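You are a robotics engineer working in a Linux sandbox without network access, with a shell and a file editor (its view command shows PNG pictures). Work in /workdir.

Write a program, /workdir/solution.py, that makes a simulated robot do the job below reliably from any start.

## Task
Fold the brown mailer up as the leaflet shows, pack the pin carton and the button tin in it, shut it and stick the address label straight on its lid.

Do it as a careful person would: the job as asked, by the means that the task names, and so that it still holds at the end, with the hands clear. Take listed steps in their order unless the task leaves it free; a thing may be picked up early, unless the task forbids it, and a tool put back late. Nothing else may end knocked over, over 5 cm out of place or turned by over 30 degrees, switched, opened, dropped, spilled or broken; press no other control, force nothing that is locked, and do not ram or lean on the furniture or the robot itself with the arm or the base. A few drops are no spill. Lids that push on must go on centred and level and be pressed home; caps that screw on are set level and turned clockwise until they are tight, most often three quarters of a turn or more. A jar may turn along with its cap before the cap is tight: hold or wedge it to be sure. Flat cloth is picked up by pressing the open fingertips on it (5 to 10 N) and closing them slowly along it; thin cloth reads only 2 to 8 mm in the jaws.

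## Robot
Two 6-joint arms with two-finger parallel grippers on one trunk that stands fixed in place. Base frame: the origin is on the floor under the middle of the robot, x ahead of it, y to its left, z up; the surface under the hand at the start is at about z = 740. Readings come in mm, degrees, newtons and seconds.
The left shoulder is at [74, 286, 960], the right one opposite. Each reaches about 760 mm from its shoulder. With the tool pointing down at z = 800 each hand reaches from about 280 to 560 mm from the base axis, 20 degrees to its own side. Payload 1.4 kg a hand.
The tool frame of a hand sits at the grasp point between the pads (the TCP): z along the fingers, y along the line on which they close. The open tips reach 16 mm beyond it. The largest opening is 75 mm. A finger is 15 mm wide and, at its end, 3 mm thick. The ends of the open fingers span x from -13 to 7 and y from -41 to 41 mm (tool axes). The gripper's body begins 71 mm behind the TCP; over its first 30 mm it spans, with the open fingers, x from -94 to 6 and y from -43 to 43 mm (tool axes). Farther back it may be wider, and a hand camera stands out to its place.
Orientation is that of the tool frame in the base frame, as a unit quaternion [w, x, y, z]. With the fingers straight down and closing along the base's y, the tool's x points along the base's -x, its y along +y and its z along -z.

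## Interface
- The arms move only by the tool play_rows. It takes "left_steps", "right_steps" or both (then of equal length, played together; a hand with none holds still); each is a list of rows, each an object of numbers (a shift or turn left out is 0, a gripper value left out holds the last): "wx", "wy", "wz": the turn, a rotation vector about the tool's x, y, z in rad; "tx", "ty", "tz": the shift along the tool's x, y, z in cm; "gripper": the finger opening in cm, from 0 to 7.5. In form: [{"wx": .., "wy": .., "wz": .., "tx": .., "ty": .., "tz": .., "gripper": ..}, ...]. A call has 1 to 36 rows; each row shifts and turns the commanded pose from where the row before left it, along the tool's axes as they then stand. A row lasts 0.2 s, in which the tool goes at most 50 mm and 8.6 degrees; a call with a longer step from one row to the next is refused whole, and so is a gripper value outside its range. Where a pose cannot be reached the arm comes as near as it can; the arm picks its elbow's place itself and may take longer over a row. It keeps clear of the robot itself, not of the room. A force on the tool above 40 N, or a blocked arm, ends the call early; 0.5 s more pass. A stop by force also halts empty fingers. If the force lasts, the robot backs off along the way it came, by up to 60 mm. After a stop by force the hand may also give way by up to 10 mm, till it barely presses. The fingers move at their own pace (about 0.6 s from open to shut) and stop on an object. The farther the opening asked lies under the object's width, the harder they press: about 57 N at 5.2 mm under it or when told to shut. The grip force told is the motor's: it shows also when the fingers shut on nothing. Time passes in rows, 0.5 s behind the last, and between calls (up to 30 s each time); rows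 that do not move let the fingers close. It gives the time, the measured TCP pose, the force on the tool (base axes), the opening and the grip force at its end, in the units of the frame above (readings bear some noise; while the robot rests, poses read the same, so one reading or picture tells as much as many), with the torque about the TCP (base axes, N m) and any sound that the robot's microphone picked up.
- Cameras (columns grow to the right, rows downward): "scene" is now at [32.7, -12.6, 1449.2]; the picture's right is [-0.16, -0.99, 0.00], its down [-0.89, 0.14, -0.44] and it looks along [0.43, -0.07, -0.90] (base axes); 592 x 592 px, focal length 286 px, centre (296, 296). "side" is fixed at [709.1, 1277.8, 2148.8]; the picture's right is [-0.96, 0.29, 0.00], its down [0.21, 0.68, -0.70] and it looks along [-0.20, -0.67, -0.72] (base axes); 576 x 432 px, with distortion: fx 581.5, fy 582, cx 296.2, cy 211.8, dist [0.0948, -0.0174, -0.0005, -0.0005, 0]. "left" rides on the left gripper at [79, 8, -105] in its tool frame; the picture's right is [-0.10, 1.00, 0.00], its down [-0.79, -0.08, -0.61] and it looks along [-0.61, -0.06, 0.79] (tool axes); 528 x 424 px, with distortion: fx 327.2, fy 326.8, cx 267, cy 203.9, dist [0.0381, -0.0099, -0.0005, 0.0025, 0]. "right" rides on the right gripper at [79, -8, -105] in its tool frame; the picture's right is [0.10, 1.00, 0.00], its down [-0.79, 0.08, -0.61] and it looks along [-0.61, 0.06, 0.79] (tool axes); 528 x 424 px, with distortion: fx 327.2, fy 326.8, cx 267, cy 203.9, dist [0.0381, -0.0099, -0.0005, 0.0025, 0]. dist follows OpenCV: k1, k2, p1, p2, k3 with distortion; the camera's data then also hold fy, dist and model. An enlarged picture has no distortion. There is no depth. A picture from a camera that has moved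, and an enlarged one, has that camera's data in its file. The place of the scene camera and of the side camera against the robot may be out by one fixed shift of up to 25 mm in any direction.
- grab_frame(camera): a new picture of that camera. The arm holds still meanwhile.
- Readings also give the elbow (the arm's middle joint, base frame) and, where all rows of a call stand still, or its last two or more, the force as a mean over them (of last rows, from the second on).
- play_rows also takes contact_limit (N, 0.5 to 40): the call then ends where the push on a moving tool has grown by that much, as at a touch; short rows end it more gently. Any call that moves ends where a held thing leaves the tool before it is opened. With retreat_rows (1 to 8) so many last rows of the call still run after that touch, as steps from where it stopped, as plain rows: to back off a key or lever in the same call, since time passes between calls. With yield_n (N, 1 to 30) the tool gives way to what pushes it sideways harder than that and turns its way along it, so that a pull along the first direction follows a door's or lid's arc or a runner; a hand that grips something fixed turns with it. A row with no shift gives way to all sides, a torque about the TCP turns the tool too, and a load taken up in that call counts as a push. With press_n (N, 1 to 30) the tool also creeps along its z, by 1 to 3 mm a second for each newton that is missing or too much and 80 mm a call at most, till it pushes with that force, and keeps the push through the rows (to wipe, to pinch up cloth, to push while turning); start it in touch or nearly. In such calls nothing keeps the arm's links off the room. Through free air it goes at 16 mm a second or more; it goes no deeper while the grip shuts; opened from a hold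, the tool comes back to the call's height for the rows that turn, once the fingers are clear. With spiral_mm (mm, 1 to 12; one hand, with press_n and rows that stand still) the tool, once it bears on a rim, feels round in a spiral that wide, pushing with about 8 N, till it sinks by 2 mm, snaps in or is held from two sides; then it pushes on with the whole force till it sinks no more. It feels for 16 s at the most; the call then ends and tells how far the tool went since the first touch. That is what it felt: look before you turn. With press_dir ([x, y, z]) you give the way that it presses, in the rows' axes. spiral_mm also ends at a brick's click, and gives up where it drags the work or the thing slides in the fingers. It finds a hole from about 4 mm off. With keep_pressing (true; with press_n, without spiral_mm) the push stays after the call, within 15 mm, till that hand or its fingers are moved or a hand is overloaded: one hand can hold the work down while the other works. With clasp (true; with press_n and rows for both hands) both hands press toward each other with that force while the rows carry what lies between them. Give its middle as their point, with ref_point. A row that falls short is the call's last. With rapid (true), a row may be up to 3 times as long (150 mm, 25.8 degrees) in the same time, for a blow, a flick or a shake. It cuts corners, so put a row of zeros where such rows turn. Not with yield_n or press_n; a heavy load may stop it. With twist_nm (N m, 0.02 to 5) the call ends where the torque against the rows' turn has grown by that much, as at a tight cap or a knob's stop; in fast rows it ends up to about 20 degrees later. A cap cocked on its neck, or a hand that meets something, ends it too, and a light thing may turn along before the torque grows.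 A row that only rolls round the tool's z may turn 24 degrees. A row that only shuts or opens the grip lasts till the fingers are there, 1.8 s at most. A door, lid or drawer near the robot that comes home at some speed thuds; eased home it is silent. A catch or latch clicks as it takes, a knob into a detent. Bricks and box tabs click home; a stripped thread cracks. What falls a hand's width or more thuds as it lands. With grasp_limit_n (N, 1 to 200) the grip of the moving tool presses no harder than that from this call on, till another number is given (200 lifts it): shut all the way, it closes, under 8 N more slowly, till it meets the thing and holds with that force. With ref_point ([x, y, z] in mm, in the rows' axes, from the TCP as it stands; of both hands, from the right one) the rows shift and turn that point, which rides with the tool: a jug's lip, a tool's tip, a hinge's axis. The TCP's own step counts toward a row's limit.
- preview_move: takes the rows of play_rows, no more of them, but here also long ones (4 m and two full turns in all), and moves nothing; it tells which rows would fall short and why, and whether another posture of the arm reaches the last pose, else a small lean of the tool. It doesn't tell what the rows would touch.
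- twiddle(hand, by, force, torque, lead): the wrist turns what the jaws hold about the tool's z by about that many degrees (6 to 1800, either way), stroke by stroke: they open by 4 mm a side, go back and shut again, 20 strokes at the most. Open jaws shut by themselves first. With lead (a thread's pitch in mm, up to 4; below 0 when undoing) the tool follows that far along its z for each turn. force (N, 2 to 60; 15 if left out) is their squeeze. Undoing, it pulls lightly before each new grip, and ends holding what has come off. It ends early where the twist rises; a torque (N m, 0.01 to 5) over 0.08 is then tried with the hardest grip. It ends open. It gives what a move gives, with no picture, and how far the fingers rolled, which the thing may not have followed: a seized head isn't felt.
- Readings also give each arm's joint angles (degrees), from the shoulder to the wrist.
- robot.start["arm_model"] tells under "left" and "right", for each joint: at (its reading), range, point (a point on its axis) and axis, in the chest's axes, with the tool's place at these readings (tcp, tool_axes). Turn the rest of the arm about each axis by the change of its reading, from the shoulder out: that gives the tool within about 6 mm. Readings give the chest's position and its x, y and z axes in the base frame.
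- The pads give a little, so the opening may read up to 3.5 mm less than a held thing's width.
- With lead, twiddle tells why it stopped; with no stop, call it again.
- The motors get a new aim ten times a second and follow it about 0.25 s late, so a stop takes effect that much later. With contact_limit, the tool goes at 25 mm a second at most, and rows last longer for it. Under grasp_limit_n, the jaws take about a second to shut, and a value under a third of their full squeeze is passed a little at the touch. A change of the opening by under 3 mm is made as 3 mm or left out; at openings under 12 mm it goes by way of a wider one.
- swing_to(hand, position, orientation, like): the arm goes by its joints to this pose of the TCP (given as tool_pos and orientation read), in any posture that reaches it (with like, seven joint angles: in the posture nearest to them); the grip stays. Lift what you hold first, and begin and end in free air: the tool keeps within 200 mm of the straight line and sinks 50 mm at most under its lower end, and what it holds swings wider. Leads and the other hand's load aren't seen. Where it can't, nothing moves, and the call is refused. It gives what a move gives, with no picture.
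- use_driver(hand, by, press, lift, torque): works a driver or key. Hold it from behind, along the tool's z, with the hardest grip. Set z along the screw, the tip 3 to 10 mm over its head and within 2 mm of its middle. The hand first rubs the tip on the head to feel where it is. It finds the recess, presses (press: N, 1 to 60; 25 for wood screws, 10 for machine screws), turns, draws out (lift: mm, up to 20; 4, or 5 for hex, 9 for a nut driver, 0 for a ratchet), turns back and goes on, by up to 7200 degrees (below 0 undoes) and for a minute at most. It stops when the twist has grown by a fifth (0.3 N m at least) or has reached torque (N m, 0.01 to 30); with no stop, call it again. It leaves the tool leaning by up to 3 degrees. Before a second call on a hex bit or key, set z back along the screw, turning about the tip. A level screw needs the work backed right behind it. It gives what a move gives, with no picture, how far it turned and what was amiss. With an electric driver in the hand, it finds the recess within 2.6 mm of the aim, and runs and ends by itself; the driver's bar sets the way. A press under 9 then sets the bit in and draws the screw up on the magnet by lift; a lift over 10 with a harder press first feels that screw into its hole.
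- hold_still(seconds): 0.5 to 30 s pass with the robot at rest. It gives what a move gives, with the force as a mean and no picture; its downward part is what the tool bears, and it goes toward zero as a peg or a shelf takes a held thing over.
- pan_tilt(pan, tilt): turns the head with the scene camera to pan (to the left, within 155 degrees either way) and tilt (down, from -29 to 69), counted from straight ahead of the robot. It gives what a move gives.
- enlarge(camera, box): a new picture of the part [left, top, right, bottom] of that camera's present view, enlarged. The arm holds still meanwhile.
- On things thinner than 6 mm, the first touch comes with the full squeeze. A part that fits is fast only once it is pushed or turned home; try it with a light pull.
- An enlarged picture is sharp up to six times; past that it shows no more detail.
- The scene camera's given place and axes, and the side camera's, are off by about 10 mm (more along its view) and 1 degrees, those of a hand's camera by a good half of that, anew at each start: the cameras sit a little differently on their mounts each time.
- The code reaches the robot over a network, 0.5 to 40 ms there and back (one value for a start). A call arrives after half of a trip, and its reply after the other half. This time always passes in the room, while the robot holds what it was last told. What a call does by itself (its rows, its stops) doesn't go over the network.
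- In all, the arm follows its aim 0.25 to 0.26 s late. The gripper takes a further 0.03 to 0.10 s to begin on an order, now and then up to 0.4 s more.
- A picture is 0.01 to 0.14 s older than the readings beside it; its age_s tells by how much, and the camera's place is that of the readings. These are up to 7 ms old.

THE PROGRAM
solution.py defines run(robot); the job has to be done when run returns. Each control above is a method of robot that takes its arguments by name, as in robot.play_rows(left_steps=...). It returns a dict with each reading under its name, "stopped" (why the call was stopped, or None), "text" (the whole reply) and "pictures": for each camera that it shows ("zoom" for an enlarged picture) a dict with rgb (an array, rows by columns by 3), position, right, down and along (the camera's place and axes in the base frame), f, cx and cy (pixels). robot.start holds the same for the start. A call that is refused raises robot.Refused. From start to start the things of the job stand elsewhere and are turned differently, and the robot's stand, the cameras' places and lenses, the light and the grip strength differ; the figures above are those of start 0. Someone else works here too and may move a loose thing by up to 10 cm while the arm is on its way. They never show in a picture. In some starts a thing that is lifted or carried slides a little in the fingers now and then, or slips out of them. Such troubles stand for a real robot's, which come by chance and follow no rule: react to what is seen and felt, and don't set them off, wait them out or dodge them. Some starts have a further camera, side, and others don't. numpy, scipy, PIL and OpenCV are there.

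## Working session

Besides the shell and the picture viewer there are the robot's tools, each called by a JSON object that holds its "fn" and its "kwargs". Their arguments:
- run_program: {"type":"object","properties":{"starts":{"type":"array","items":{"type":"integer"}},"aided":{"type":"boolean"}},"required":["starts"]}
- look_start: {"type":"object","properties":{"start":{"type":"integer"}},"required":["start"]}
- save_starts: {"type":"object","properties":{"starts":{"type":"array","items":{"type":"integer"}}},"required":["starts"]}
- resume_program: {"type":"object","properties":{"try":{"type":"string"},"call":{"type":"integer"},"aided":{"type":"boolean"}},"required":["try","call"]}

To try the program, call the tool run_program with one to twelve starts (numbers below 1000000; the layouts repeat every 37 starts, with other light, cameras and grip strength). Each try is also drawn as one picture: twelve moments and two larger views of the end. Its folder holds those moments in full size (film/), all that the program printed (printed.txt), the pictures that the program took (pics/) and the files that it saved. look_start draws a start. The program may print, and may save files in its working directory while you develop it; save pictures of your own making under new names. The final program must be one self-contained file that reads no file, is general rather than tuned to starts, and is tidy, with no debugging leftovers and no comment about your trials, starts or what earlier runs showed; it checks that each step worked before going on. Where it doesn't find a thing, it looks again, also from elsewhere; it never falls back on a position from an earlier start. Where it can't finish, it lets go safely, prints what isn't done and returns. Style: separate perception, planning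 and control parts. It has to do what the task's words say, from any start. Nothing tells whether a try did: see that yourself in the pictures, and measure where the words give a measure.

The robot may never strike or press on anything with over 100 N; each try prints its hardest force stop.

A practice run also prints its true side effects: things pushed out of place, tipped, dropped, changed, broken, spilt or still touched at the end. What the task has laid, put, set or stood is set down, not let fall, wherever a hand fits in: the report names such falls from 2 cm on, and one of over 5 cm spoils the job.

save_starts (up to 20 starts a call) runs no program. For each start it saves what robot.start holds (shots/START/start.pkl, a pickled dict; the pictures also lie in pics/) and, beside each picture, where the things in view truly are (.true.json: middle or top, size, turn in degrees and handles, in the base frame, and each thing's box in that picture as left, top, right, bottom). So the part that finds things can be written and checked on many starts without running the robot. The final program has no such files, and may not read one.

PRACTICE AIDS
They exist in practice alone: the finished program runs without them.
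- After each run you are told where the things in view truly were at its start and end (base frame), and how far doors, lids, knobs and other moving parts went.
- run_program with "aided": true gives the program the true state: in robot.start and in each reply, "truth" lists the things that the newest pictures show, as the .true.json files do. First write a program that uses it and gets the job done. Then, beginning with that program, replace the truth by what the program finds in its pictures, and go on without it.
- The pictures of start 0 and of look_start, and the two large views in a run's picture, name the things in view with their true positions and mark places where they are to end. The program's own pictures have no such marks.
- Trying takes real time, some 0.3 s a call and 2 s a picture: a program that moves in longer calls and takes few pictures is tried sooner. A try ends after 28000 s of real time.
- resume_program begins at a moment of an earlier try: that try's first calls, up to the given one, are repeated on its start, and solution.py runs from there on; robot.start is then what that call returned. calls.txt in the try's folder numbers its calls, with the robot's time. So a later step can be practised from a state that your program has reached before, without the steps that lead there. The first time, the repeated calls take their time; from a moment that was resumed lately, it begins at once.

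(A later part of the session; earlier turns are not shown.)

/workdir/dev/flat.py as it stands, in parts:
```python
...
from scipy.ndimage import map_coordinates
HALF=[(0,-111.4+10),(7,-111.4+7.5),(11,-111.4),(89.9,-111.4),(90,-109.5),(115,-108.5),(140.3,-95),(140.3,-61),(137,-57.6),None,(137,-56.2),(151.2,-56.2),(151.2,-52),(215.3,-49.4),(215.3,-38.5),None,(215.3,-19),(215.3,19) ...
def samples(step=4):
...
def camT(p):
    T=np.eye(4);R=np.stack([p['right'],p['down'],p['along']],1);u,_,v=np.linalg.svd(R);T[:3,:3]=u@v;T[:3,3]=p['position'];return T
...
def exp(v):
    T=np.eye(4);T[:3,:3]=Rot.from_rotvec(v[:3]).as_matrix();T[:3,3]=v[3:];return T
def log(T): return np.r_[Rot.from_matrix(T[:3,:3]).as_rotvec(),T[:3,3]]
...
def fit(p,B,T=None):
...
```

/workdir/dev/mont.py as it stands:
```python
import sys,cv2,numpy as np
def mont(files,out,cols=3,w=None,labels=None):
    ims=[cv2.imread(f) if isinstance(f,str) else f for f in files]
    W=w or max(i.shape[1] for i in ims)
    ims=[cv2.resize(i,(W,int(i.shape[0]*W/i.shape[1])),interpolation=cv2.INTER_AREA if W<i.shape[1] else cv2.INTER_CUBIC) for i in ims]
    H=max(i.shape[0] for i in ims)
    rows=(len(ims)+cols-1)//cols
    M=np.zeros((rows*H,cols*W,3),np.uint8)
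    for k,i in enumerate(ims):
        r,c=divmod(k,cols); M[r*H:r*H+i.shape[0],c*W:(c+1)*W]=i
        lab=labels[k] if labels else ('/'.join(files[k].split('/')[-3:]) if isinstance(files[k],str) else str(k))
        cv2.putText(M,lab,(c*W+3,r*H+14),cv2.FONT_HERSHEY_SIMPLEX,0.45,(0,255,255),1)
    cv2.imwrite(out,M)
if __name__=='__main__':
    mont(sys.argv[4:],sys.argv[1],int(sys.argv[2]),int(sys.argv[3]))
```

View /tmp/m.png

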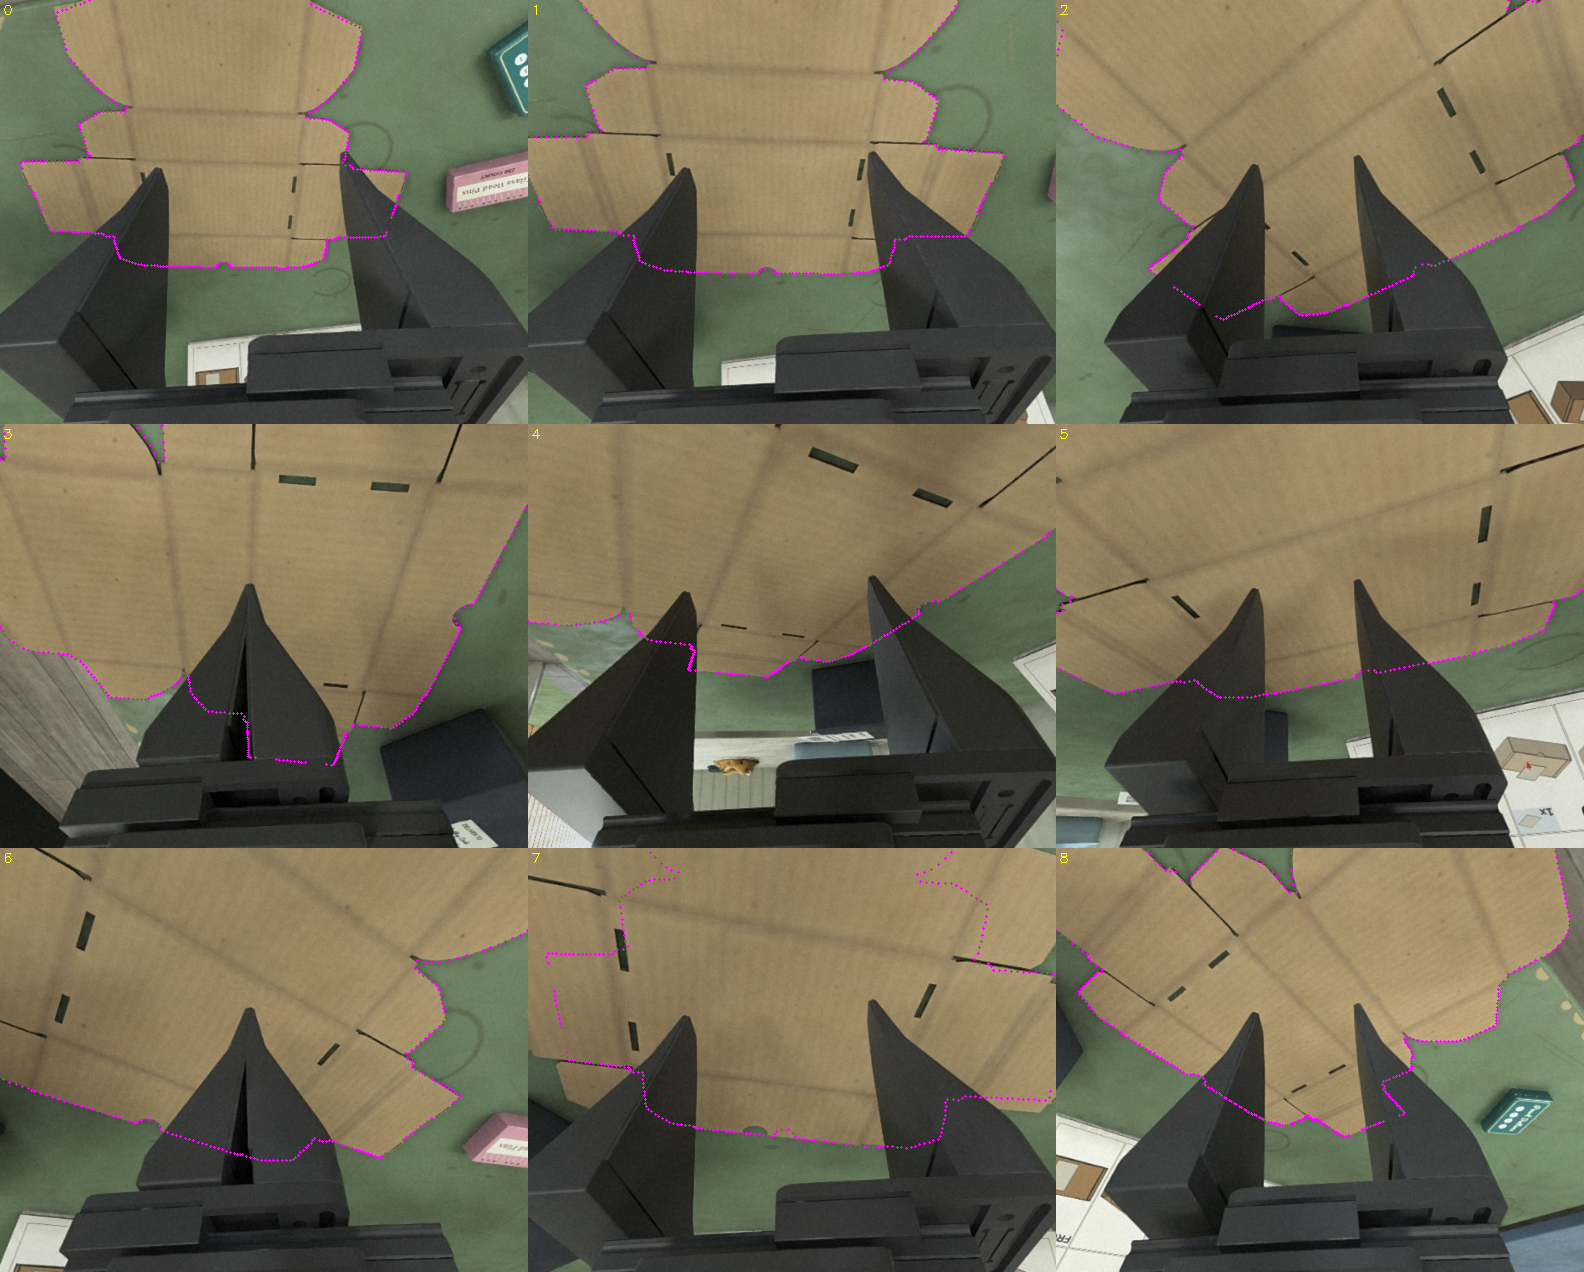

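```bash
cd /workdir; mkdir -p src exp; cat > src/a_geom.py <<'E'
import cv2
import numpy as np
from scipy.ndimage import map_coordinates
from scipy.optimize import least_squares
from scipy.spatial.transform import Rotation

HANDS = ("left", "right")
EX, EY, EZ = np.eye(3)


# --------------------------------------------------------------------------- geometry

def rot(vector):
    """Rotation matrix of a rotation vector (rad)."""
    return cv2.Rodrigues(np.asarray(vector, float))[0]


def rotvec(matrix):
    return Rotation.from_matrix(matrix[:3, :3]).as_rotvec()


def turn(axis, degrees):
    return rot(np.asarray(axis, float) * np.radians(degrees))


def frame(position=(0, 0, 0), rotation=np.eye(3)):
    T = np.eye(4)
    T[:3, :3] = rotation
    T[:3, 3] = position
    return T


def small_frame(six):
    """Frame of a rotation vector followed by a shift."""
    return frame(six[3:], rot(six[:3]))


def inverse(T):
    return frame(-T[:3, :3].T @ T[:3, 3], T[:3, :3].T)


def apply(T, points):
    return np.asarray(points, float) @ T[:3, :3].T + T[:3, 3]


def about(point, axis, radians):
    """Frame that turns about a line."""
    R = rot(np.asarray(axis, float) * radians)
    return frame(point - R @ point, R)


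def unit(v):
    v = np.asarray(v, float)
    return v / np.maximum(np.linalg.norm(v, axis=-1, keepdims=True), 1e-12)


def orthonormal(M):
    u, _, vt = np.linalg.svd(M)
    return u @ vt


def gap(A, B):
    """Distance (mm) and angle (degrees) between two frames."""
    cosine = (np.trace(A[:3, :3].T @ B[:3, :3]) - 1) / 2
    return np.linalg.norm(A[:3, 3] - B[:3, 3]), np.degrees(np.arccos(np.clip(cosine, -1, 1)))


def blend(A, B, share):
    step = rotvec(A[:3, :3].T @ B[:3, :3])
    return frame(A[:3, 3] + share * (B[:3, 3] - A[:3, 3]), A[:3, :3] @ rot(step * share))


def wrap(degrees):
    return (degrees + 180) % 360 - 180


def attitude(heading, pitch=0, roll=0):
    """Tool rotation: fingers down with the body towards heading, then tipped forward and rolled."""
    return turn(EZ, heading) @ turn(EY, -pitch) @ turn(EX, roll) @ np.diag([-1.0, 1, -1])


class Chain:
    """The six joints of one arm as its readings describe them."""

    USED = [0, 1, 3, 4, 5, 6]

    def __init__(self, start, hand):
        model = start["arm_model"][hand]
        chest = np.array([0, 0, round(start["chest position"][2])], float)
        self.zero = np.radians(model["at"])[self.USED]
        self.low, self.high = np.radians(model["range"])[self.USED].T
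        self.points = np.array(model["point"])[self.USED] + chest
        self.axes = unit(np.array(model["axis"])[self.USED])
        self.tool = frame(model["tcp"] + chest, orthonormal(np.array(model["tool_axes"]).T))

    def links(self, q):
        """Tool frame, and a point on and the direction of each joint's axis."""
        T = np.eye(4)
        points, axes = np.empty((6, 3)), np.empty((6, 3))
        for j in range(6):
            points[j] = T[:3, :3] @ self.points[j] + T[:3, 3]
            axes[j] = T[:3, :3] @ self.axes[j]
            T = T @ about(self.points[j], self.axes[j], q[j] - self.zero[j])
        return T @ self.tool, points, axes

    def forward(self, q):
        return self.links(q)[0]

    def jacobian(self, q):
        T, points, axes = self.links(q)
        return T, np.vstack([np.cross(axes, T[:3, 3] - points).T, axes.T])

    def solve(self, goal, seed, margin=1.0):
        """Joint angles near seed that reach goal within the limits, or None."""
        q = np.array(seed, float)
        low, high = self.low + np.radians(margin), self.high - np.radians(margin)
        weight = np.array([1, 1, 1, 200, 200, 200.0])
        for _ in range(40):
            T, J = self.jacobian(q)
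            error = weight * np.r_[goal[:3, 3] - T[:3, 3], cv2.Rodrigues(goal[:3, :3] @ T[:3, :3].T)[0].ravel()]
            if np.abs(error).max() < 0.02:
                return q
            J = J * weight[:, None]
            step = np.linalg.solve(J.T @ J + 20 * np.eye(6), J.T @ error)
            moved = np.clip(q + step / max(1, np.abs(step).max() / 0.5), low, high)
            if np.abs(moved - q).max() < 1e-5:
                break
            q = moved
        return None


def tool_frame(reply, hand):
    w, x, y, z = reply[hand + "_orientation"]
    return frame(reply[hand + "_tool_pos"], Rotation.from_quat([x, y, z, w]).as_matrix())
E
cat > exp/e2.py <<'E'
import pickle,time
def torows(A,Ts,g=None):
    out=[]
    for B in Ts:
        D=inverse(A)@B; out.append(dict(zip(['wx','wy','wz','tx','ty','tz'],map(float,np.r_[rotvec(D),D[:3,3]/10])))); A=B
        if g is not None: out[-1]['gripper']=g
    return out
def run(robot):
    r=robot.start; log=[]; rng=np.random.default_rng(0)
    m=r['truth'][0]; B=frame(m['centre'],turn(EZ,m['yaw'])); c=apply(B,[0,60,0])
    ch={h:Chain(r,h) for h in HANDS}; cmd={h:tool_frame(r,h) for h in HANDS}; Q={h:ch[h].solve(cmd[h],ch[h].zero) for h in HANDS}
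    def go(h,q,g=7.5):
        n=2
        while True:
            Ts=[ch[h].forward(Q[h]+(q-Q[h])*i/n) for i in range(n+1)]
            if all(gap(a,b)[0]<45 and gap(a,b)[1]<8 for a,b in zip(Ts,Ts[1:])): break
            n+=1
        r=robot.play_rows(**{h+'_steps':torows(cmd[h],Ts[1:]+[Ts[-1]]*5,g)}); cmd[h]=Ts[-1]; Q[h]=q
        d=gap(tool_frame(r,h),cmd[h])
        if d[0]>8 or r['stopped']: print(h,d,r['text'])
        return r
    park={h:ch[h].solve(frame([260,s*450,980],attitude(0)),Q[h]) for h,s in zip(HANDS,(1,-1))}
    for h in HANDS: go(h,park[h])
    for h,s in zip(HANDS,(1,-1)):
        k=0
        while k<45:
            sh=np.array([60,s*300]); hd=np.degrees(np.arctan2(*(c[:2]-sh)[::-1]))
            R=attitude(hd+rng.uniform(-100,100),rng.uniform(-35,35),rng.uniform(-35,35))
            look=R@np.array([-.5,0,.86]); tgt=c+np.r_[rng.uniform(-90,90,2),0]
            if look[2]>-.55: continue
            T=frame(tgt-look*rng.uniform(150,260),R)
            if T[2,3]<860 or T[0,3]<220: continue
            q=ch[h].solve(T,np.radians([40,35,75,60,90,0]),5)
            if q is None or q[2]<.35: continue
            q0=Q[h]; r=go(h,q); p=robot.grab_frame(camera=h)['pictures'][h]; r2=robot.hold_still(seconds=.5)
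            log.append(dict(h=h,q=q,q0=q0,r=r,r2=r2,p=p)); k+=1
        go(h,park[h])
    pickle.dump((robot.start,log),open('log.pkl','wb'))
E
cat src/a_geom.py exp/e2.py > solution.py
```

```text
(no output)
```

{"fn": "run_program", "kwargs": {"starts": [1,9,28], "aided": true}}

```text
start 1: the program ran to its end; ended at 449 s after 274 calls; force stops 0; side effects: none; picture: runs/005_start1/film.png
truly, at the start (base frame, mm): brown mailer middle [483.0, -1.0, 741.0], turned 78.0 degrees; pin carton middle [509.0, 314.0, 748.0], turned -84.0 degrees; brown mailer inside top [479.0, 0.0, 743.0], turned 78.0 degrees; button tin middle [382.0, 321.0, 748.0], turned 32.0 degrees; address label middle [576.0, -236.0, 815.0], turned -57.0 degrees; brown mailer left inner wall middle [444.0, -183.0, 741.0], turned to 0.0 degrees (shut 90.0, open 0.0); brown mailer left wall top middle [451.0, -152.0, 741.0], turned to 0.0 degrees (shut 90.0, open 0.0); brown mailer left back ear middle [380.0, -95.0, 741.0], turned to 0.0 degrees (shut 90.0, open 0.0); brown mailer left outer wall middle [458.0, -120.0, 741.0], turned to -0.0 degrees (shut 90.0, open 0.0); brown mailer left lid wing middle [300.0, -67.0, 741.0], turned to 0.0 degrees (shut 90.0, open 0.0); label feeder middle [610.0, -214.0, 777.0], turned -57.0 degrees
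truly, at the end (base frame, mm): brown mailer middle [483.0, -1.0, 741.0], turned 78.0 degrees; pin carton middle [509.0, 314.0, 748.0], turned -84.0 degrees; brown mailer inside top [479.0, 0.0, 743.0], turned 78.0 degrees; button tin middle [382.0, 321.0, 748.0], turned 32.0 degrees; address label middle [576.0, -236.0, 815.0], turned -57.0 degrees; brown mailer right lid wing middle [343.0, 135.0, 741.0], turned to 0.0 degrees (shut 90.0, open 0.0); brown mailer left inner wall middle [444.0, -183.0, 741.0], turned to 0.0 degrees (shut 90.0, open 0.0); brown mailer left wall top middle [451.0, -152.0, 741.0], turned to 0.0 degrees (shut 90.0, open 0.0); brown mailer right back ear middle [427.0, 128.0, 741.0], turned to 0.0 degrees (shut 90.0, open 0.0); brown mailer right inner wall middle [522.0, 182.0, 741.0], turned to 0.0 degrees (shut 90.0, open 0.0); brown mailer left back ear middle [380.0, -95.0, 741.0], turned to 0.0 degrees (shut 90.0, open 0.0)
truly, parts that move: brown mailer left inner wall turns from 90 (shut) to 0 (open) degrees: 0 at the start, 0 to 0 on the way, 0 at the end; brown mailer left wall top turns from 90 (shut) to 0 (open) degrees: 0 at the start, 0 to 0 on the way, 0 at the end; brown mailer left back ear turns from 90 (shut) to 0 (open) degrees: 0 at the start, 0 to 0 on the way, 0 at the end; brown mailer left outer wall turns from 90 (shut) to 0 (open) degrees: -0 at the start, -0 to -0 on the way, -0 at the end; brown mailer left lid wing turns from 90 (shut) to 0 (open) degrees: 0 at the start, 0 to 0 on the way, 0 at the end; brown mailer right lid wing turns from 90 (shut) to 0 (open) degrees: 0 at the start, 0 to 0 on the way, 0 at the end; brown mailer right back ear turns from 90 (shut) to 0 (open) degrees: 0 at the start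, 0 to 0 on the way, 0 at the end; brown mailer right inner wall turns from 90 (shut) to 0 (open) degrees: 0 at the start, 0 to 0 on the way, 0 at the end

start 9: the program ran to its end; ended at 445 s after 274 calls; force stops 0; side effects: none; picture: runs/005_start9/film.png
truly, at the start (base frame, mm): brown mailer middle [393.0, 115.0, 741.0], turned -86.0 degrees; pin carton middle [398.0, 413.0, 748.0], turned -155.0 degrees; brown mailer inside top [396.0, 116.0, 743.0], turned -86.0 degrees; button tin middle [491.0, 296.0, 748.0], turned 179.0 degrees; address label middle [513.0, -124.0, 815.0], turned -119.0 degrees; brown mailer left inner wall middle [379.0, 302.0, 741.0], turned to 0.0 degrees (shut 90.0, open 0.0); brown mailer left wall top middle [382.0, 270.0, 741.0], turned to 0.0 degrees (shut 90.0, open 0.0); brown mailer right front ear middle [319.0, -4.0, 741.0], turned to -0.0 degrees (shut 90.0, open 0.0); brown mailer left outer wall middle [384.0, 238.0, 741.0], turned to -0.0 degrees (shut 90.0, open 0.0); brown mailer left front ear middle [303.0, 223.0, 741.0], turned to -0.0 degrees (shut 90.0, open 0.0); brown mailer front wall middle [310.0, 110.0, 741.0], turned to 0.0 degrees (shut 90.0, open 0.0); brown mailer right outer wall middle [401.0, -7.0, 741.0], turned to -0.0 degrees (shut 90.0, open 0.0); brown mailer left back ear middle [466.0, 235.0, 741.0], turned to 0.0 degrees (shut 90.0, open 0.0); brown mailer right wall top middle [403.0, -39.0, 741.0], turned to 0.0 degrees (shut 90.0, open 0.0); brown mailer right inner wall middle [406.0, -71.0, 741.0], turned to 0.0 degrees (shut 90.0, open 0.0); brown mailer left lid wing middle [550.0, 230.0, 741.0], turned to 0.0 degrees (shut 90.0, open 0.0)
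truly, at the end (base frame, mm): brown mailer middle [393.0, 115.0, 741.0], turned -86.0 degrees; pin carton middle [398.0, 413.0, 748.0], turned -155.0 degrees; brown mailer inside top [396.0, 116.0, 743.0], turned -86.0 degrees; button tin middle [491.0, 296.0, 748.0], turned 179.0 degrees; address label middle [513.0, -124.0, 815.0], turned -119.0 degrees; brown mailer left inner wall middle [379.0, 302.0, 741.0], turned to 0.0 degrees (shut 90.0, open 0.0); brown mailer left wall top middle [382.0, 270.0, 741.0], turned to 0.0 degrees (shut 90.0, open 0.0); brown mailer left front ear middle [303.0, 223.0, 741.0], turned to -0.0 degrees (shut 90.0, open 0.0); brown mailer left outer wall middle [384.0, 238.0, 741.0], turned to -0.0 degrees (shut 90.0, open 0.0); brown mailer left back ear middle [466.0, 235.0, 741.0], turned to 0.0 degrees (shut 90.0, open 0.0); brown mailer front wall middle [310.0, 110.0, 741.0], turned to 0.0 degrees (shut 90.0, open 0.0); brown mailer left lid wing middle [550.0, 230.0, 741.0], turned to 0.0 degrees (shut 90.0, open 0.0)
truly, parts that move: brown mailer left inner wall turns from 90 (shut) to 0 (open) degrees: 0 at the start, 0 to 0 on the way, 0 at the end; brown mailer left wall top turns from 90 (shut) to 0 (open) degrees: 0 at the start, 0 to 0 on the way, 0 at the end; brown mailer right front ear turns from 90 (shut) to 0 (open) degrees: -0 at the start, -0 to -0 on the way, -0 at the end; brown mailer left outer wall turns from 90 (shut) to 0 (open) degrees: -0 at the start, -0 to -0 on the way, -0 at the end; brown mailer left front ear turns from 90 (shut) to 0 (open) degrees: -0 at the start, -0 to -0 on the way, -0 at the end; brown mailer front wall turns from 90 (shut) to 0 (open) degrees: 0 at the start, 0 to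 0 on the way, 0 at the end; brown mailer right outer wall turns from 90 (shut) to 0 (open) degrees: -0 at the start, -0 to -0 on the way, -0 at the end; brown mailer left back ear turns from 90 (shut) to 0 (open) degrees: 0 at the start, 0 to 0 on the way, 0 at the end

start 28: the program ran to its end; ended at 431 s after 274 calls; force stops 0; side effects: none; picture: runs/005_start28/film.png
truly, at the start (base frame, mm): brown mailer middle [403.0, -1.0, 741.0], turned -98.0 degrees; pin carton middle [676.0, 223.0, 748.0], turned -140.0 degrees; brown mailer inside top [406.0, -2.0, 743.0], turned -98.0 degrees; button tin middle [388.0, 336.0, 748.0], turned 18.0 degrees; address label middle [608.0, -337.0, 815.0], turned -78.0 degrees; brown mailer right front ear middle [307.0, -103.0, 741.0], turned to -0.0 degrees (shut 90.0, open 0.0); brown mailer left front ear middle [337.0, 122.0, 741.0], turned to -0.0 degrees (shut 90.0, open 0.0); brown mailer right outer wall middle [386.0, -123.0, 741.0], turned to -0.0 degrees (shut 90.0, open 0.0); brown mailer left wall top middle [423.0, 152.0, 741.0], turned to 0.0 degrees (shut 90.0, open 0.0); brown mailer left inner wall middle [427.0, 184.0, 741.0], turned to 0.0 degrees (shut 90.0, open 0.0); brown mailer left outer wall middle [419.0, 120.0, 741.0], turned to -0.0 degrees (shut 90.0, open 0.0); brown mailer right wall top middle [382.0, -155.0, 741.0], turned to 0.0 degrees (shut 90.0, open 0.0); brown mailer front wall middle [321.0, 10.0, 741.0], turned to -0.0 degrees (shut 90.0, open 0.0); brown mailer right inner wall middle [378.0, -186.0, 741.0], turned to 0.0 degrees (shut 90.0, open 0.0); brown mailer right back ear middle [468.0, -125.0, 741.0], turned to 0.0 degrees (shut 90.0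, open 0.0); brown mailer left back ear middle [498.0, 101.0, 741.0], turned to 0.0 degrees (shut 90.0, open 0.0)
truly, at the end (base frame, mm): brown mailer middle [403.0, -1.0, 741.0], turned -98.0 degrees; pin carton middle [676.0, 223.0, 748.0], turned -140.0 degrees; brown mailer inside top [406.0, -2.0, 743.0], turned -98.0 degrees; button tin middle [388.0, 336.0, 748.0], turned 18.0 degrees; address label middle [608.0, -337.0, 815.0], turned -78.0 degrees; brown mailer right inner wall middle [378.0, -186.0, 741.0], turned to 0.0 degrees (shut 90.0, open 0.0); brown mailer right wall top middle [382.0, -155.0, 741.0], turned to 0.0 degrees (shut 90.0, open 0.0); brown mailer left inner wall middle [427.0, 184.0, 741.0], turned to 0.0 degrees (shut 90.0, open 0.0); brown mailer left front ear middle [337.0, 122.0, 741.0], turned to -0.0 degrees (shut 90.0, open 0.0); brown mailer left wall top middle [423.0, 152.0, 741.0], turned to 0.0 degrees (shut 90.0, open 0.0); brown mailer right front ear middle [307.0, -103.0, 741.0], turned to -0.0 degrees (shut 90.0, open 0.0); brown mailer right outer wall middle [386.0, -123.0, 741.0], turned to -0.0 degrees (shut 90.0, open 0.0); brown mailer left outer wall middle [419.0, 120.0, 741.0], turned to -0.0 degrees (shut 90.0, open 0.0)
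truly, parts that move: brown mailer right front ear turns from 90 (shut) to 0 (open) degrees: -0 at the start, -0 to -0 on the way, -0 at the end; brown mailer left front ear turns from 90 (shut) to 0 (open) degrees: -0 at the start, -0 to -0 on the way, -0 at the end; brown mailer right outer wall turns from 90 (shut) to 0 (open) degrees: -0 at the start, -0 to -0 on the way, -0 at the end; brown mailer left wall top turns from 90 (shut) to 0 (open) degrees: 0 at the start, 0 to 0 on the way, 0 at the end; brown mailer left inner wall turns from 90 (shut) to 0 (open) degrees: 0 at the start, 0 to 0 on the way, 0 at the end; brown mailer left outer wall turns from 90 (shut) to 0 (open) degrees: -0 at the start, -0 to -0 on the way, -0 at the end; brown mailer right wall top turns from 90 (shut) to 0 (open) degrees: 0 at the start, 0 to 0 on the way, 0 at the end; brown mailer front wall turns from 90 (shut) to 0 (open) degrees: -0 at the start, -0 to -0 on the way, -0 at the end
```

```bash
cd /workdir; sed -i 's/(86,114),(92,115.3),(100,119.3),(108,126),(118,138),(131.3,158),(131.3,192.5),(82.4,209.5)/(86,115.8),(92,117.1),(100,121.1),(108,127.3),(118,138.6),(131.4,158),(131.4,193.3),(82.4,210.6)/; s/56\.2/55.6/g; s/(151.2,-52)/(151.2,-51.5)/; s/(151.2,52)/(151.2,51.5)/; s/49\.4/49/g' dev/flat.py
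cat > /tmp/a.py <<'E'
import sys;sys.path[:0]=['dev','src']
from flat import *
from a_geom import Chain,tool_frame,inverse
np.set_printoptions(suppress=True,linewidth=200)
out={}
for s in (1,9,28):
    st,L=pickle.load(open(f'runs/005_start{s}/log.pkl','rb'))
    m=st['truth'][0];B=exp([0,0,np.radians(m['yaw']),*m['centre'][:2],742.8])
    for h in ('left','right'):
        ch=Chain(st,h);D=[]
        for e in L:
            if e['h']!=h: continue
            Tt=tool_frame(e['r'],h);q=ch.solve(Tt,e['q'],-3);Tc=camT(e['p'])
            T,I,res,px,_=fit(e['p'],B)
            D.append(dict(q=q,qr=np.radians(e['r'][h+'_joint angles'])[Chain.USED],qc=e['q'],q0=e['q0'],M=inverse(Tt)@Tc,T=T,n=np.sum(abs(px)<.7),fr=np.mean(abs(px)<.7),p=e['p']))
        def pred(x,d): return ch.forward(d['q']+x[:6])@d['M']@exp(x[6:12])
        W=np.array([200]*3+[1]*3)
        r=least_squares(lambda x:np.concatenate([log(inverse(pred(x,d))@d['T'])*W for d in D]+[x*np.r_[[10]*9,[.1]*3]]),np.zeros(12),loss='cauchy',f_scale=2)
        for d in D:
            T,I,res,px,_=fit(d['p'],B,pred(r.x,d));d.update(T=T,n=np.sum(abs(px)<.7),fr=np.mean(abs(px)<.7));del d['p']
        print(s,h,'ik-vs-read',np.degrees(np.std([d['q']-d['qr'] for d in D],0)).round(2),np.degrees(np.mean([d['q']-d['qr'] for d in D],0)).round(2),'track',np.degrees(np.std([d['q']-d['qc'] for d in D],0)).round(2),np.degrees(np.mean([d['q']-d['qc'] for d in D],0)).round(2),np.degrees(np.mean([(d['q']-d['qc'])*np.sign(d['qc']-d['q0']) for d in D],0)).round(2))
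        print('  M',np.mean([log(d['M']) for d in D],0).round(3),np.std([log(d['M']) for d in D],0).round(3),np.sum([d['fr']>.7 for d in D]))
        out[s,h]=(ch,D)
pickle.dump(out,open('/tmp/cal.pkl','wb'))
E
python3 /tmp/a.py 2>/dev/null
cat > /tmp/b.py <<'E'
import sys;sys.path[:0]=['dev','src']
from flat import *
from a_geom import *
np.set_printoptions(suppress=True,linewidth=200)
out=pickle.load(open('/tmp/cal.pkl','rb'))
def grav(ch,q):
    T,P,A=ch.links(q)
    ms=[(1.47,(P[1]+P[2])/2,2),(.98,(P[2]+P[3])/2,3),(.47,(P[3]+P[4])/2,4),(.4,P[5],5),(.7,apply(T,[-40,0,-90]),6)]
    return np.array([sum(np.cross(c-P[j],[0,0,-9.81*m])@A[j]/1000 for m,c,k in ms if k>j) for j in range(6)])
for (s,h),(ch,D) in out.items():
    D=[d for d in D if d['fr']>.7 and d['n']>80]
    for d in D: d['g']=grav(ch,d['q']);d['s']=np.sign(d['qc']-d['q0'])
    def pred(x,d):
        q=d['q']+x[:6]+x[12:18]*d['s']+x[18:24]*np.tanh(d['g']/.1)+x[24:30]*d['g']+x[30:36]*(d['q']-np.radians([40,35,75,60,90,0]))
        return exp(x[36:42])@ch.forward(q)@d['M']@exp(x[6:12])
    sig=np.r_[[.05]*6,[.01]*3,[5]*3,[.01]*6,[.01]*6,[.01]*6,[.03]*6,[.005]*3,[3]*3]
    print(s,h,len(D))
    for name,idx in (('off',[0,1]),('dir',[0,1,2]),('gs',[0,1,3]),('g',[0,1,4]),('gain',[0,1,5]),('all',[0,1,2,3,4,5,6])):
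        mk=np.repeat(np.isin(np.arange(7),idx),6)
        def res(y):
            x=np.zeros(42);x[mk]=y*sig[mk]
            return np.concatenate([log(d['M']@inverse(pred(x,d))@d['T']@inverse(d['M']))*np.array([200]*3+[1]*3) for d in D]+[y*.5])
        r=least_squares(res,np.zeros(mk.sum()),loss='soft_l1',f_scale=1)
        e=r.fun[:6*len(D)].reshape(-1,6);print('   ',name,(np.median(abs(e),0)*1.48).round(2))
    x=r.x*sig
    for n,v in zip('off cam dir gs g gain base'.split(),x.reshape(7,6)): print('      ',n,(np.degrees(v) if n not in('cam','base') else np.r_[np.degrees(v[:3]),v[3:]]).round(2))
E
python3 /tmp/b.py
```

```text
1 left ik-vs-read [0.04 0.07 0.09 0.08 0.05 0.05] [ 0.01 -0.01 -0.01  0.01  0.    0.  ] track [0.1  0.25 0.26 0.44 0.53 0.59] [-0.04  0.12 -0.36  0.29 -0.05 -0.06] [-0.05 -0.16 -0.03 -0.41 -0.51 -0.56]
  M [  -0.497   -0.548    1.602   79.63     7.101 -105.344] [0.001 0.001 0.001 0.197 0.179 0.166] 45
1 right ik-vs-read [0.04 0.05 0.1  0.1  0.06 0.07] [ 0.   -0.    0.02  0.   -0.01 -0.  ] track [0.11 0.28 0.24 0.43 0.49 0.59] [ 0.03  0.04 -0.06  0.    0.   -0.12] [-0.03 -0.23 -0.08 -0.36 -0.46 -0.57]
  M [  -0.533   -0.484    1.415   79.99    -7.331 -105.164] [0.001 0.001 0.001 0.151 0.189 0.169] 45
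9 left ik-vs-read [0.04 0.06 0.07 0.08 0.06 0.05] [-0.01  0.   -0.02  0.01 -0.01 -0.02] track [0.1  0.21 0.23 0.47 0.54 0.5 ] [ 0.03 -0.12  0.24 -0.01  0.06  0.  ] [-0.   -0.18 -0.14 -0.39 -0.51 -0.46]
  M [  -0.497   -0.548    1.601   79.624    7.032 -105.337] [0.001 0.001 0.001 0.149 0.173 0.165] 45
9 right ik-vs-read [0.03 0.07 0.12 0.11 0.04 0.06] [-0.   -0.    0.   -0.    0.02  0.01] track [0.09 0.37 0.43 0.56 0.5  0.61] [ 0.04 -0.03  0.22 -0.04  0.01 -0.01] [-0.04 -0.29 -0.2  -0.46 -0.48 -0.59]
  M [  -0.534   -0.483    1.415   80.034   -7.393 -105.159] [0.001 0.001 0.001 0.144 0.19  0.158] 45
28 left ik-vs-read [0.04 0.06 0.1  0.09 0.05 0.07] [ 0.   -0.03  0.05 -0.03 -0.    0.01] track [0.16 0.39 0.51 0.51 0.54 0.64] [-0.03  0.05 -0.04  0.11 -0.07 -0.13] [-0.03 -0.21 -0.07 -0.39 -0.51 -0.62]
  M [  -0.495   -0.547    1.602   79.563    7.011 -105.376] [0.002 0.002 0.001 0.19  0.179 0.148] 45
28 right ik-vs-read [0.04 0.06 0.08 0.07 0.06 0.06] [ 0.    0.01 -0.01 -0.    0.01  0.02] track [0.2  0.34 0.49 0.47 0.58 0.65] [ 0.11  0.14 -0.29  0.3   0.12  0.13] [-0.   -0.2  -0.02 -0.28 -0.56 -0.6 ]
  M [  -0.534   -0.483    1.417   80.042   -7.4   -105.179] [0.002 0.001 0.001 0.187 0.199 0.16 ] 45
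1 left 44
    off [0.77 0.82 0.75 2.15 3.88 2.53]
    dir [1.08 1.11 0.59 1.54 3.22 2.  ]
    gs [1.14 0.79 0.63 2.04 3.57 2.45]
    g [1.24 1.31 0.64 1.87 2.77 1.04]
    gain [1.59 1.11 0.96 1.45 1.9  1.33]
    all [0.38 0.3  0.4  0.56 0.34 0.49]
       off [-0.1   1.23  0.06  3.09  0.11 -3.14]
       cam [-0.5   0.39  0.25  6.44  2.24  3.11]
       dir [-0.12 -0.06 -0.   -0.04 -0.1  -0.07]
       gs [0.   0.05 0.   0.15 0.06 0.72]
       g [-0.   -0.07  0.06  0.17  0.25  0.06]
       gain [ 0.07  0.52 -0.13 -0.02  0.38  0.01]
       base [ 0.07 -0.46 -0.3  20.09  0.35 -2.1 ]
1 right 45
    off [0.67 0.71 0.62 1.01 2.07 1.52]
    dir [0.67 0.78 0.56 0.86 1.7  1.74]
    gs [0.75 0.56 0.79 1.29 2.   1.48]
    g [0.9  0.78 0.67 1.07 1.29 1.22]
    gain [0.76 0.67 0.67 0.8  1.02 1.55]
    all [0.49 0.28 0.42 0.61 0.51 0.48]
       off [-0.27 -0.25  0.56 -1.24 -0.42  3.93]
       cam [ 0.35 -0.09  0.22 -3.76  6.81 -0.45]
       dir [-0.06 -0.08 -0.04 -0.04 -0.07 -0.07]
       gs [-0.   -0.01  0.02  0.17 -0.06 -0.2 ]
       g [-0.    0.09 -0.07  0.26  0.05 -0.02]
       gain [ 0.04 -0.4   0.01 -0.   -0.33 -0.08]
       base [-0.28 -0.71  0.16  6.37 -9.24 -1.62]
9 left 45
    off [0.69 0.53 0.46 1.   1.19 1.15]
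    dir [0.47 0.48 0.47 0.85 1.15 1.08]
    gs [0.38 0.59 0.5  0.81 1.22 1.15]
    g [0.67 0.54 0.51 0.91 1.16 0.82]
    gain [0.61 0.64 0.56 0.93 0.81 0.92]
    all [0.25 0.23 0.39 0.52 0.57 0.6 ]
       off [-0.13 -0.59 -0.17 -1.23 -0.36 -0.14]
       cam [-0.06  0.22  0.23 -1.76 -2.77 -2.05]
       dir [-0.08 -0.08 -0.04 -0.02 -0.08 -0.07]
       gs [-0.   -0.02 -0.01  0.17  0.11  0.48]
       g [-0.    0.12 -0.05  0.31  0.14  0.04]
       gain [ 0.   -0.52  0.24  0.32  0.28  0.04]
       base [ 0.07 -0.46 -0.08  2.28  2.06 -1.11]
9 right 45
    off [0.41 0.5  0.6  1.04 1.21 1.22]
    dir [0.51 0.27 0.54 0.84 1.01 1.24]
    gs [0.54 0.38 0.54 1.09 1.09 1.22]
    g [0.48 0.31 0.55 1.2  1.13 1.18]
    gain [0.47 0.33 0.49 1.02 1.13 1.18]
    all [0.44 0.41 0.44 0.71 0.49 0.71]
       off [-1.18 -1.11  1.27 -0.68 -2.6  -0.01]
       cam [-0.2  -0.34 -0.15 -3.11  0.34  9.03]
       dir [-0.11 -0.05 -0.01 -0.02 -0.12 -0.07]
       gs [ 0.   -0.04  0.05  0.17 -0.09  0.34]
       g [ 0.    0.17 -0.15  0.23  0.05  0.03]
       gain [ 0.35 -0.71  0.2   0.13 -0.31  0.03]
       base [-0.16 -0.83  0.22 12.23 -5.63 -1.39]
28 left 45
    off [0.48 0.42 0.6  1.18 1.83 1.19]
    dir [0.41 0.27 0.55 1.02 2.1  1.24]
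    gs [0.39 0.4  0.64 1.29 1.97 1.31]
    g [0.53 0.59 0.57 1.24 1.46 1.11]
    gain [0.49 0.6  0.62 1.23 0.89 1.29]
    all [0.34 0.27 0.38 0.75 0.56 0.46]
       off [ 0.55 -0.93 -0.29 -2.06 -0.32  1.63]
       cam [ 0.28 -0.07 -0.15  0.07 -2.49  1.19]
       dir [-0.08 -0.06 -0.02 -0.03 -0.11 -0.1 ]
       gs [-0.   -0.04 -0.01  0.14  0.08  0.4 ]
       g [-0.    0.13  0.01  0.25  0.23  0.04]
       gain [-0.05 -0.52  0.21  0.23  0.18  0.05]
       base [ 0.07 -0.3   0.05 -0.27  7.49 -0.22]
28 right 45
    off [0.77 0.85 0.72 1.64 2.1  1.54]
    dir [0.74 0.77 0.66 1.77 1.8  1.35]
    gs [0.61 0.88 0.8  1.24 2.2  1.4 ]
    g [0.85 0.55 0.73 1.38 1.27 0.73]
    gain [0.95 0.78 0.79 0.97 1.03 1.15]
    all [0.33 0.34 0.38 0.54 0.8  0.79]
       off [-0.48 -1.16  0.39  1.84  0.94 -2.33]
       cam [-0.67  0.27 -0.13  5.06 -0.78 -1.64]
       dir [-0.08 -0.09 -0.04 -0.05 -0.08 -0.08]
       gs [ 0.   -0.05  0.02  0.17  0.    0.19]
       g [-0.    0.13 -0.12  0.19 -0.08  0.02]
       gain [ 0.07 -0.54  0.06 -0.11 -0.09 -0.  ]
       base [-0.3  -0.42  0.26 10.67 -0.42 -6.17]
```

```bash
cd /workdir; cat > /tmp/c.py <<'E'
import sys;sys.path[:0]=['dev','src']
from flat import *
from a_geom import *
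from mont import mont
np.set_printoptions(suppress=True,linewidth=200)
out=pickle.load(open('/tmp/cal.pkl','rb'))
def grav(ch,q):
    T,P,A=ch.links(q)
    ms=[(1.47,(P[1]+P[2])/2,2),(.98,(P[2]+P[3])/2,3),(.47,(P[3]+P[4])/2,4),(.4,P[5],5),(.7,apply(T,[-40,0,-90]),6)]
    return np.array([sum(np.cross(c-P[j],[0,0,-9.81*m])@A[j]/1000 for m,c,k in ms if k>j) for j in range(6)])
W=np.array([300]*3+[1]*3)
sets=[]
for (s,h),(ch,D) in out.items():
    D=[d for d in D if d['fr']>.7 and d['n']>80]
    M=np.mean([d['M'] for d in D],0);M[:3,:3]=orthonormal(M[:3,:3])
    for d in D: d['g']=grav(ch,d['q']);d['s']=np.sign(d['qc']-d['q0']);d['M']=M
    sets.append((s,h,ch,D))
print(np.std([d['g'] for d in sets[0][3]],0),np.mean([d['g'] for d in sets[0][3]],0))
def pred(ch,x,c,d):
    q=d['q']+x[:6]+c[:6]*d['s']+c[6:12]*np.tanh(d['g']/np.array([.1,.1,.1,.05,.05,.005]))+c[12:18]*d['g']+c[18:24]*(d['q']-np.radians([40,35,75,60,90,0]))
    return exp(np.r_[c[24:27],x[12:15]])@ch.forward(q)@d['M']@exp(x[6:12])
def res1(S,x,c): return np.concatenate([log(d['M']@inverse(pred(S[2],x,c,d))@d['T']@inverse(d['M']))*W for d in S[3]])
sx=np.r_[[.04]*6,[.007]*3,[4]*3,[10]*3]
for name,sc in (('all',np.r_[[.005]*18,[.01]*6,[.01]*3]),('phys',np.r_[[.005]*18,[1e-6]*9])):
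  X=np.zeros((6,15));c=np.zeros(27)
  for it in range(4):
    A=[];b=[]
    for i,S in enumerate(sets):
        r0=res1(S,X[i],c);J=np.zeros((len(r0),90+27))
        for k in range(15): J[:,15*i+k]=(res1(S,X[i]+np.eye(15)[k]*sx*.01,c)-r0)*100
        for k in range(27): J[:,90+k]=(res1(S,X[i],c+np.eye(27)[k]*sc*.01)-r0)*100
        w=1/np.sqrt(1+(r0/1.0)**2) if it else 1+0*r0
        A.append(J*w[:,None]);b.append(r0*w)
        if it==3: print(S[:2],(np.median(abs(r0.reshape(-1,6)),0)*1.48).round(2),np.degrees(X[i,:9]).round(2),X[i,9:].round(1),'start err',((exp(np.r_[c[24:27],X[i,12:15]])@S[2].forward(S[2].zero+X[i,:6]))[:3,3]-S[2].tool[:3,3]).round(1))
    A.append(.5*np.eye(117));b.append(.5*np.r_[(X/sx).ravel(),c/sc])
    d=np.linalg.lstsq(np.vstack(A),-np.concatenate(b),rcond=None)[0];X+=d[:90].reshape(6,15)*sx;c+=d[90:]*sc
  print(name,np.degrees(c[:24]).reshape(4,6).round(3),np.degrees(c[24:]).round(2))
ims=[]
for i,(s,h,ch,D) in enumerate(sets):
    st,L=pickle.load(open(f'runs/005_start{s}/log.pkl','rb'))
    P=[e['p'] for e in L if e['h']==h]
    m=np.percentile([p['rgb'][...,0] for p in P[:10]],80,axis=0).astype('f4')
    mask=(m<95).astype('u1'); ims.append(cv2.cvtColor(m.astype('u1'),cv2.COLOR_GRAY2BGR))
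    tips=[]
    for a,b in ((100,264),(264,430)):
        ys,xs=np.nonzero(mask[100:260,a:b]);y=ys.min();tips.append([a+xs[ys<y+5].mean(),100+y-.5])
    p=P[0];K=np.array([[p['f'],0,p['cx']-.5],[0,p['fy'],p['cy']-.5],[0,0,1]])
    rays=np.c_[cv2.undistortPoints(np.array(tips)[:,None],K,p['dist'])[:,0],[1,1]]
    M=D[0]['M']@exp(X[i,6:12]);rays=rays@M[:3,:3].T
    pts=M[:3,3]+rays*((13-M[2,3])/rays[:,2])[:,None]
    print(s,h,np.round(tips,1).ravel(),pts.round(1).ravel(),'sep',np.linalg.norm(pts[0]-pts[1]).round(1),'rad',np.linalg.norm(pts.mean(0)[:2]-[-44,0]).round(1))
    print('   J6 axis in tool',apply(inverse(ch.tool),ch.points[5]).round(1))
mont(ims,'/tmp/m.png',3,400)
E
python3 /tmp/c.py
```

```text
[0.         1.96935384 0.27664603 0.34124164 0.18810323 0.00835392] [ 0.          8.53730279  5.13082113  0.27280987  0.05811217 -0.00094782]
(1, 'left') [0.52 0.57 0.76 0.63 0.64 0.45] [ 0.07 -0.01  0.36  3.23  0.05 -3.15 -0.43  0.37  0.23] [ 6.5  1.9  3.8 26.9 -3.3 -2. ] start err [ 2.6 -8.7  1.1]
(1, 'right') [0.89 0.51 0.7  0.64 0.65 0.54] [ 0.01 -0.08  0.41 -1.35 -0.31  3.97  0.36 -0.06  0.21] [-3.8  6.7 -0.1  9.3 -6.3 -0.1] start err [-1.2 -2.6  2.3]
(9, 'left') [0.56 0.58 0.78 0.42 0.52 0.63] [-0.15  0.01 -0.08 -1.3  -0.35 -0.18  0.01  0.24  0.24] [-1.8 -2.9 -1.9  8.  -1.4 -0.5] start err [ 1.1 -0.3  3.2]
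(9, 'right') [0.8  0.44 0.75 0.59 0.58 0.71] [-0.79 -0.17  0.67 -0.85 -2.54  0.03 -0.2  -0.32 -0.17] [-3.2  0.5  8.5 13.6 -4.9 -0.6] start err [-0.7 -1.   2.6]
(28, 'left') [0.75 0.7  0.67 0.66 0.59 0.63] [ 0.46  0.14 -0.11 -2.08 -0.43  1.72  0.28 -0.09 -0.14] [ 0.1 -2.5  1.3  7.5  4.9  0.8] start err [ 1.6 -2.   4. ]
(28, 'right') [0.55 0.57 0.54 0.49 0.75 0.63] [-0.04 -0.21  0.01  1.6   0.8  -2.35 -0.62  0.2  -0.08] [ 5.2 -1.  -1.2 19.   2.5 -3.8] start err [ 1.4 -4.   2.5]
all [[-0.089 -0.067 -0.022 -0.028 -0.079 -0.076]
 [-0.    -0.005  0.019  0.147  0.01   0.04 ]
 [-0.     0.081 -0.022  0.313  0.176  0.053]
 [ 0.119 -0.278  0.074  0.103 -0.206  0.027]] [-0.12 -0.8  -0.12]
(1, 'left') [0.56 0.59 0.75 0.7  0.57 0.86] [ 0.1  -0.2   0.63  3.24  0.34 -3.27 -0.5   0.41  0.27] [ 6.5  2.3  3.  14.  -2.4 -2.5] start err [ 1.5 -9.7 -1.5]
(1, 'right') [0.84 0.61 1.12 0.85 1.12 1.18] [-0.28  0.06  0.45 -1.25  0.15  3.69  0.29 -0.13  0.14] [-3.8  7.2 -1.1 -5.9 -2.9  0.4] start err [-3.6 -3.  -2.4]
(9, 'left') [0.65 0.54 0.79 0.46 0.51 0.64] [-0.08 -0.19  0.06 -1.21 -0.21 -0.21 -0.09  0.28  0.27] [-1.8 -2.7 -2.3 -4.7  0.3 -0.9] start err [ 0.1  0.1 -1. ]
(9, 'right') [0.74 0.78 0.76 0.81 0.87 1.05] [-1.04 -0.07  0.91 -0.8  -2.04 -0.26 -0.24 -0.39 -0.24] [-3.1  1.3  7.6 -1.2 -1.4 -0.4] start err [-0.6 -1.9 -2.7]
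(28, 'left') [0.63 0.55 0.77 0.7  0.69 0.79] [ 0.5  -0.05  0.09 -1.97 -0.13  1.58  0.19 -0.05 -0.1 ] [ 0.  -2.3  0.8 -5.2  5.7  0. ] start err [ 0.8 -1.2 -1.2]
(28, 'right') [0.68 0.73 0.84 0.73 0.67 0.7 ] [-0.29 -0.29  0.2   1.75  1.24 -2.56 -0.68  0.12 -0.15] [ 5.1 -0.5 -2.3  4.8  6.1 -3.9] start err [ 1.3 -4.9 -2.4]
phys [[-0.086 -0.051 -0.026 -0.028 -0.066 -0.075]
 [-0.    -0.013  0.036  0.178  0.03   0.016]
 [ 0.     0.022 -0.059  0.173 -0.139  0.042]
 [ 0.    -0.     0.    -0.     0.    -0.   ]] [-0. -0. -0.]
1 left [156.9 167.5 344.9 151.5] [  6.8 -38.5  13.    6.5  39.4  13. ] sep 78.0 rad 50.6
   J6 axis in tool [ -44.1    0.  -131. ]
1 right [183.7 147.5 365.3 162.5] [  6.5 -39.3  13.    6.6  38.5  13. ] sep 77.7 rad 50.6
   J6 axis in tool [ -44.    0. -131.]
9 left [180.8 181.5 361.4 166.5] [  7.4 -38.5  13.    7.   39.   13. ] sep 77.5 rad 51.2
   J6 axis in tool [ -44.    0. -131.]
9 right [176.6 155.5 371.4 171.5] [  6.4 -39.7  13.    6.9  38.3  13. ] sep 78.0 rad 50.7
   J6 axis in tool [ -43.9   -0.  -131. ]
28 left [176.7 182.5 361.9 167.5] [  7.  -38.8  13.    6.9  39.1  13. ] sep 77.9 rad 50.9
   J6 axis in tool [ -44.    -0.1 -131. ]
28 right [161.1 159.5 342.4 174.5] [  7.  -39.3  13.    7.1  38.4  13. ] sep 77.7 rad 51.1
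   J6 axis in tool [ -44.    -0.  -131.1]
```

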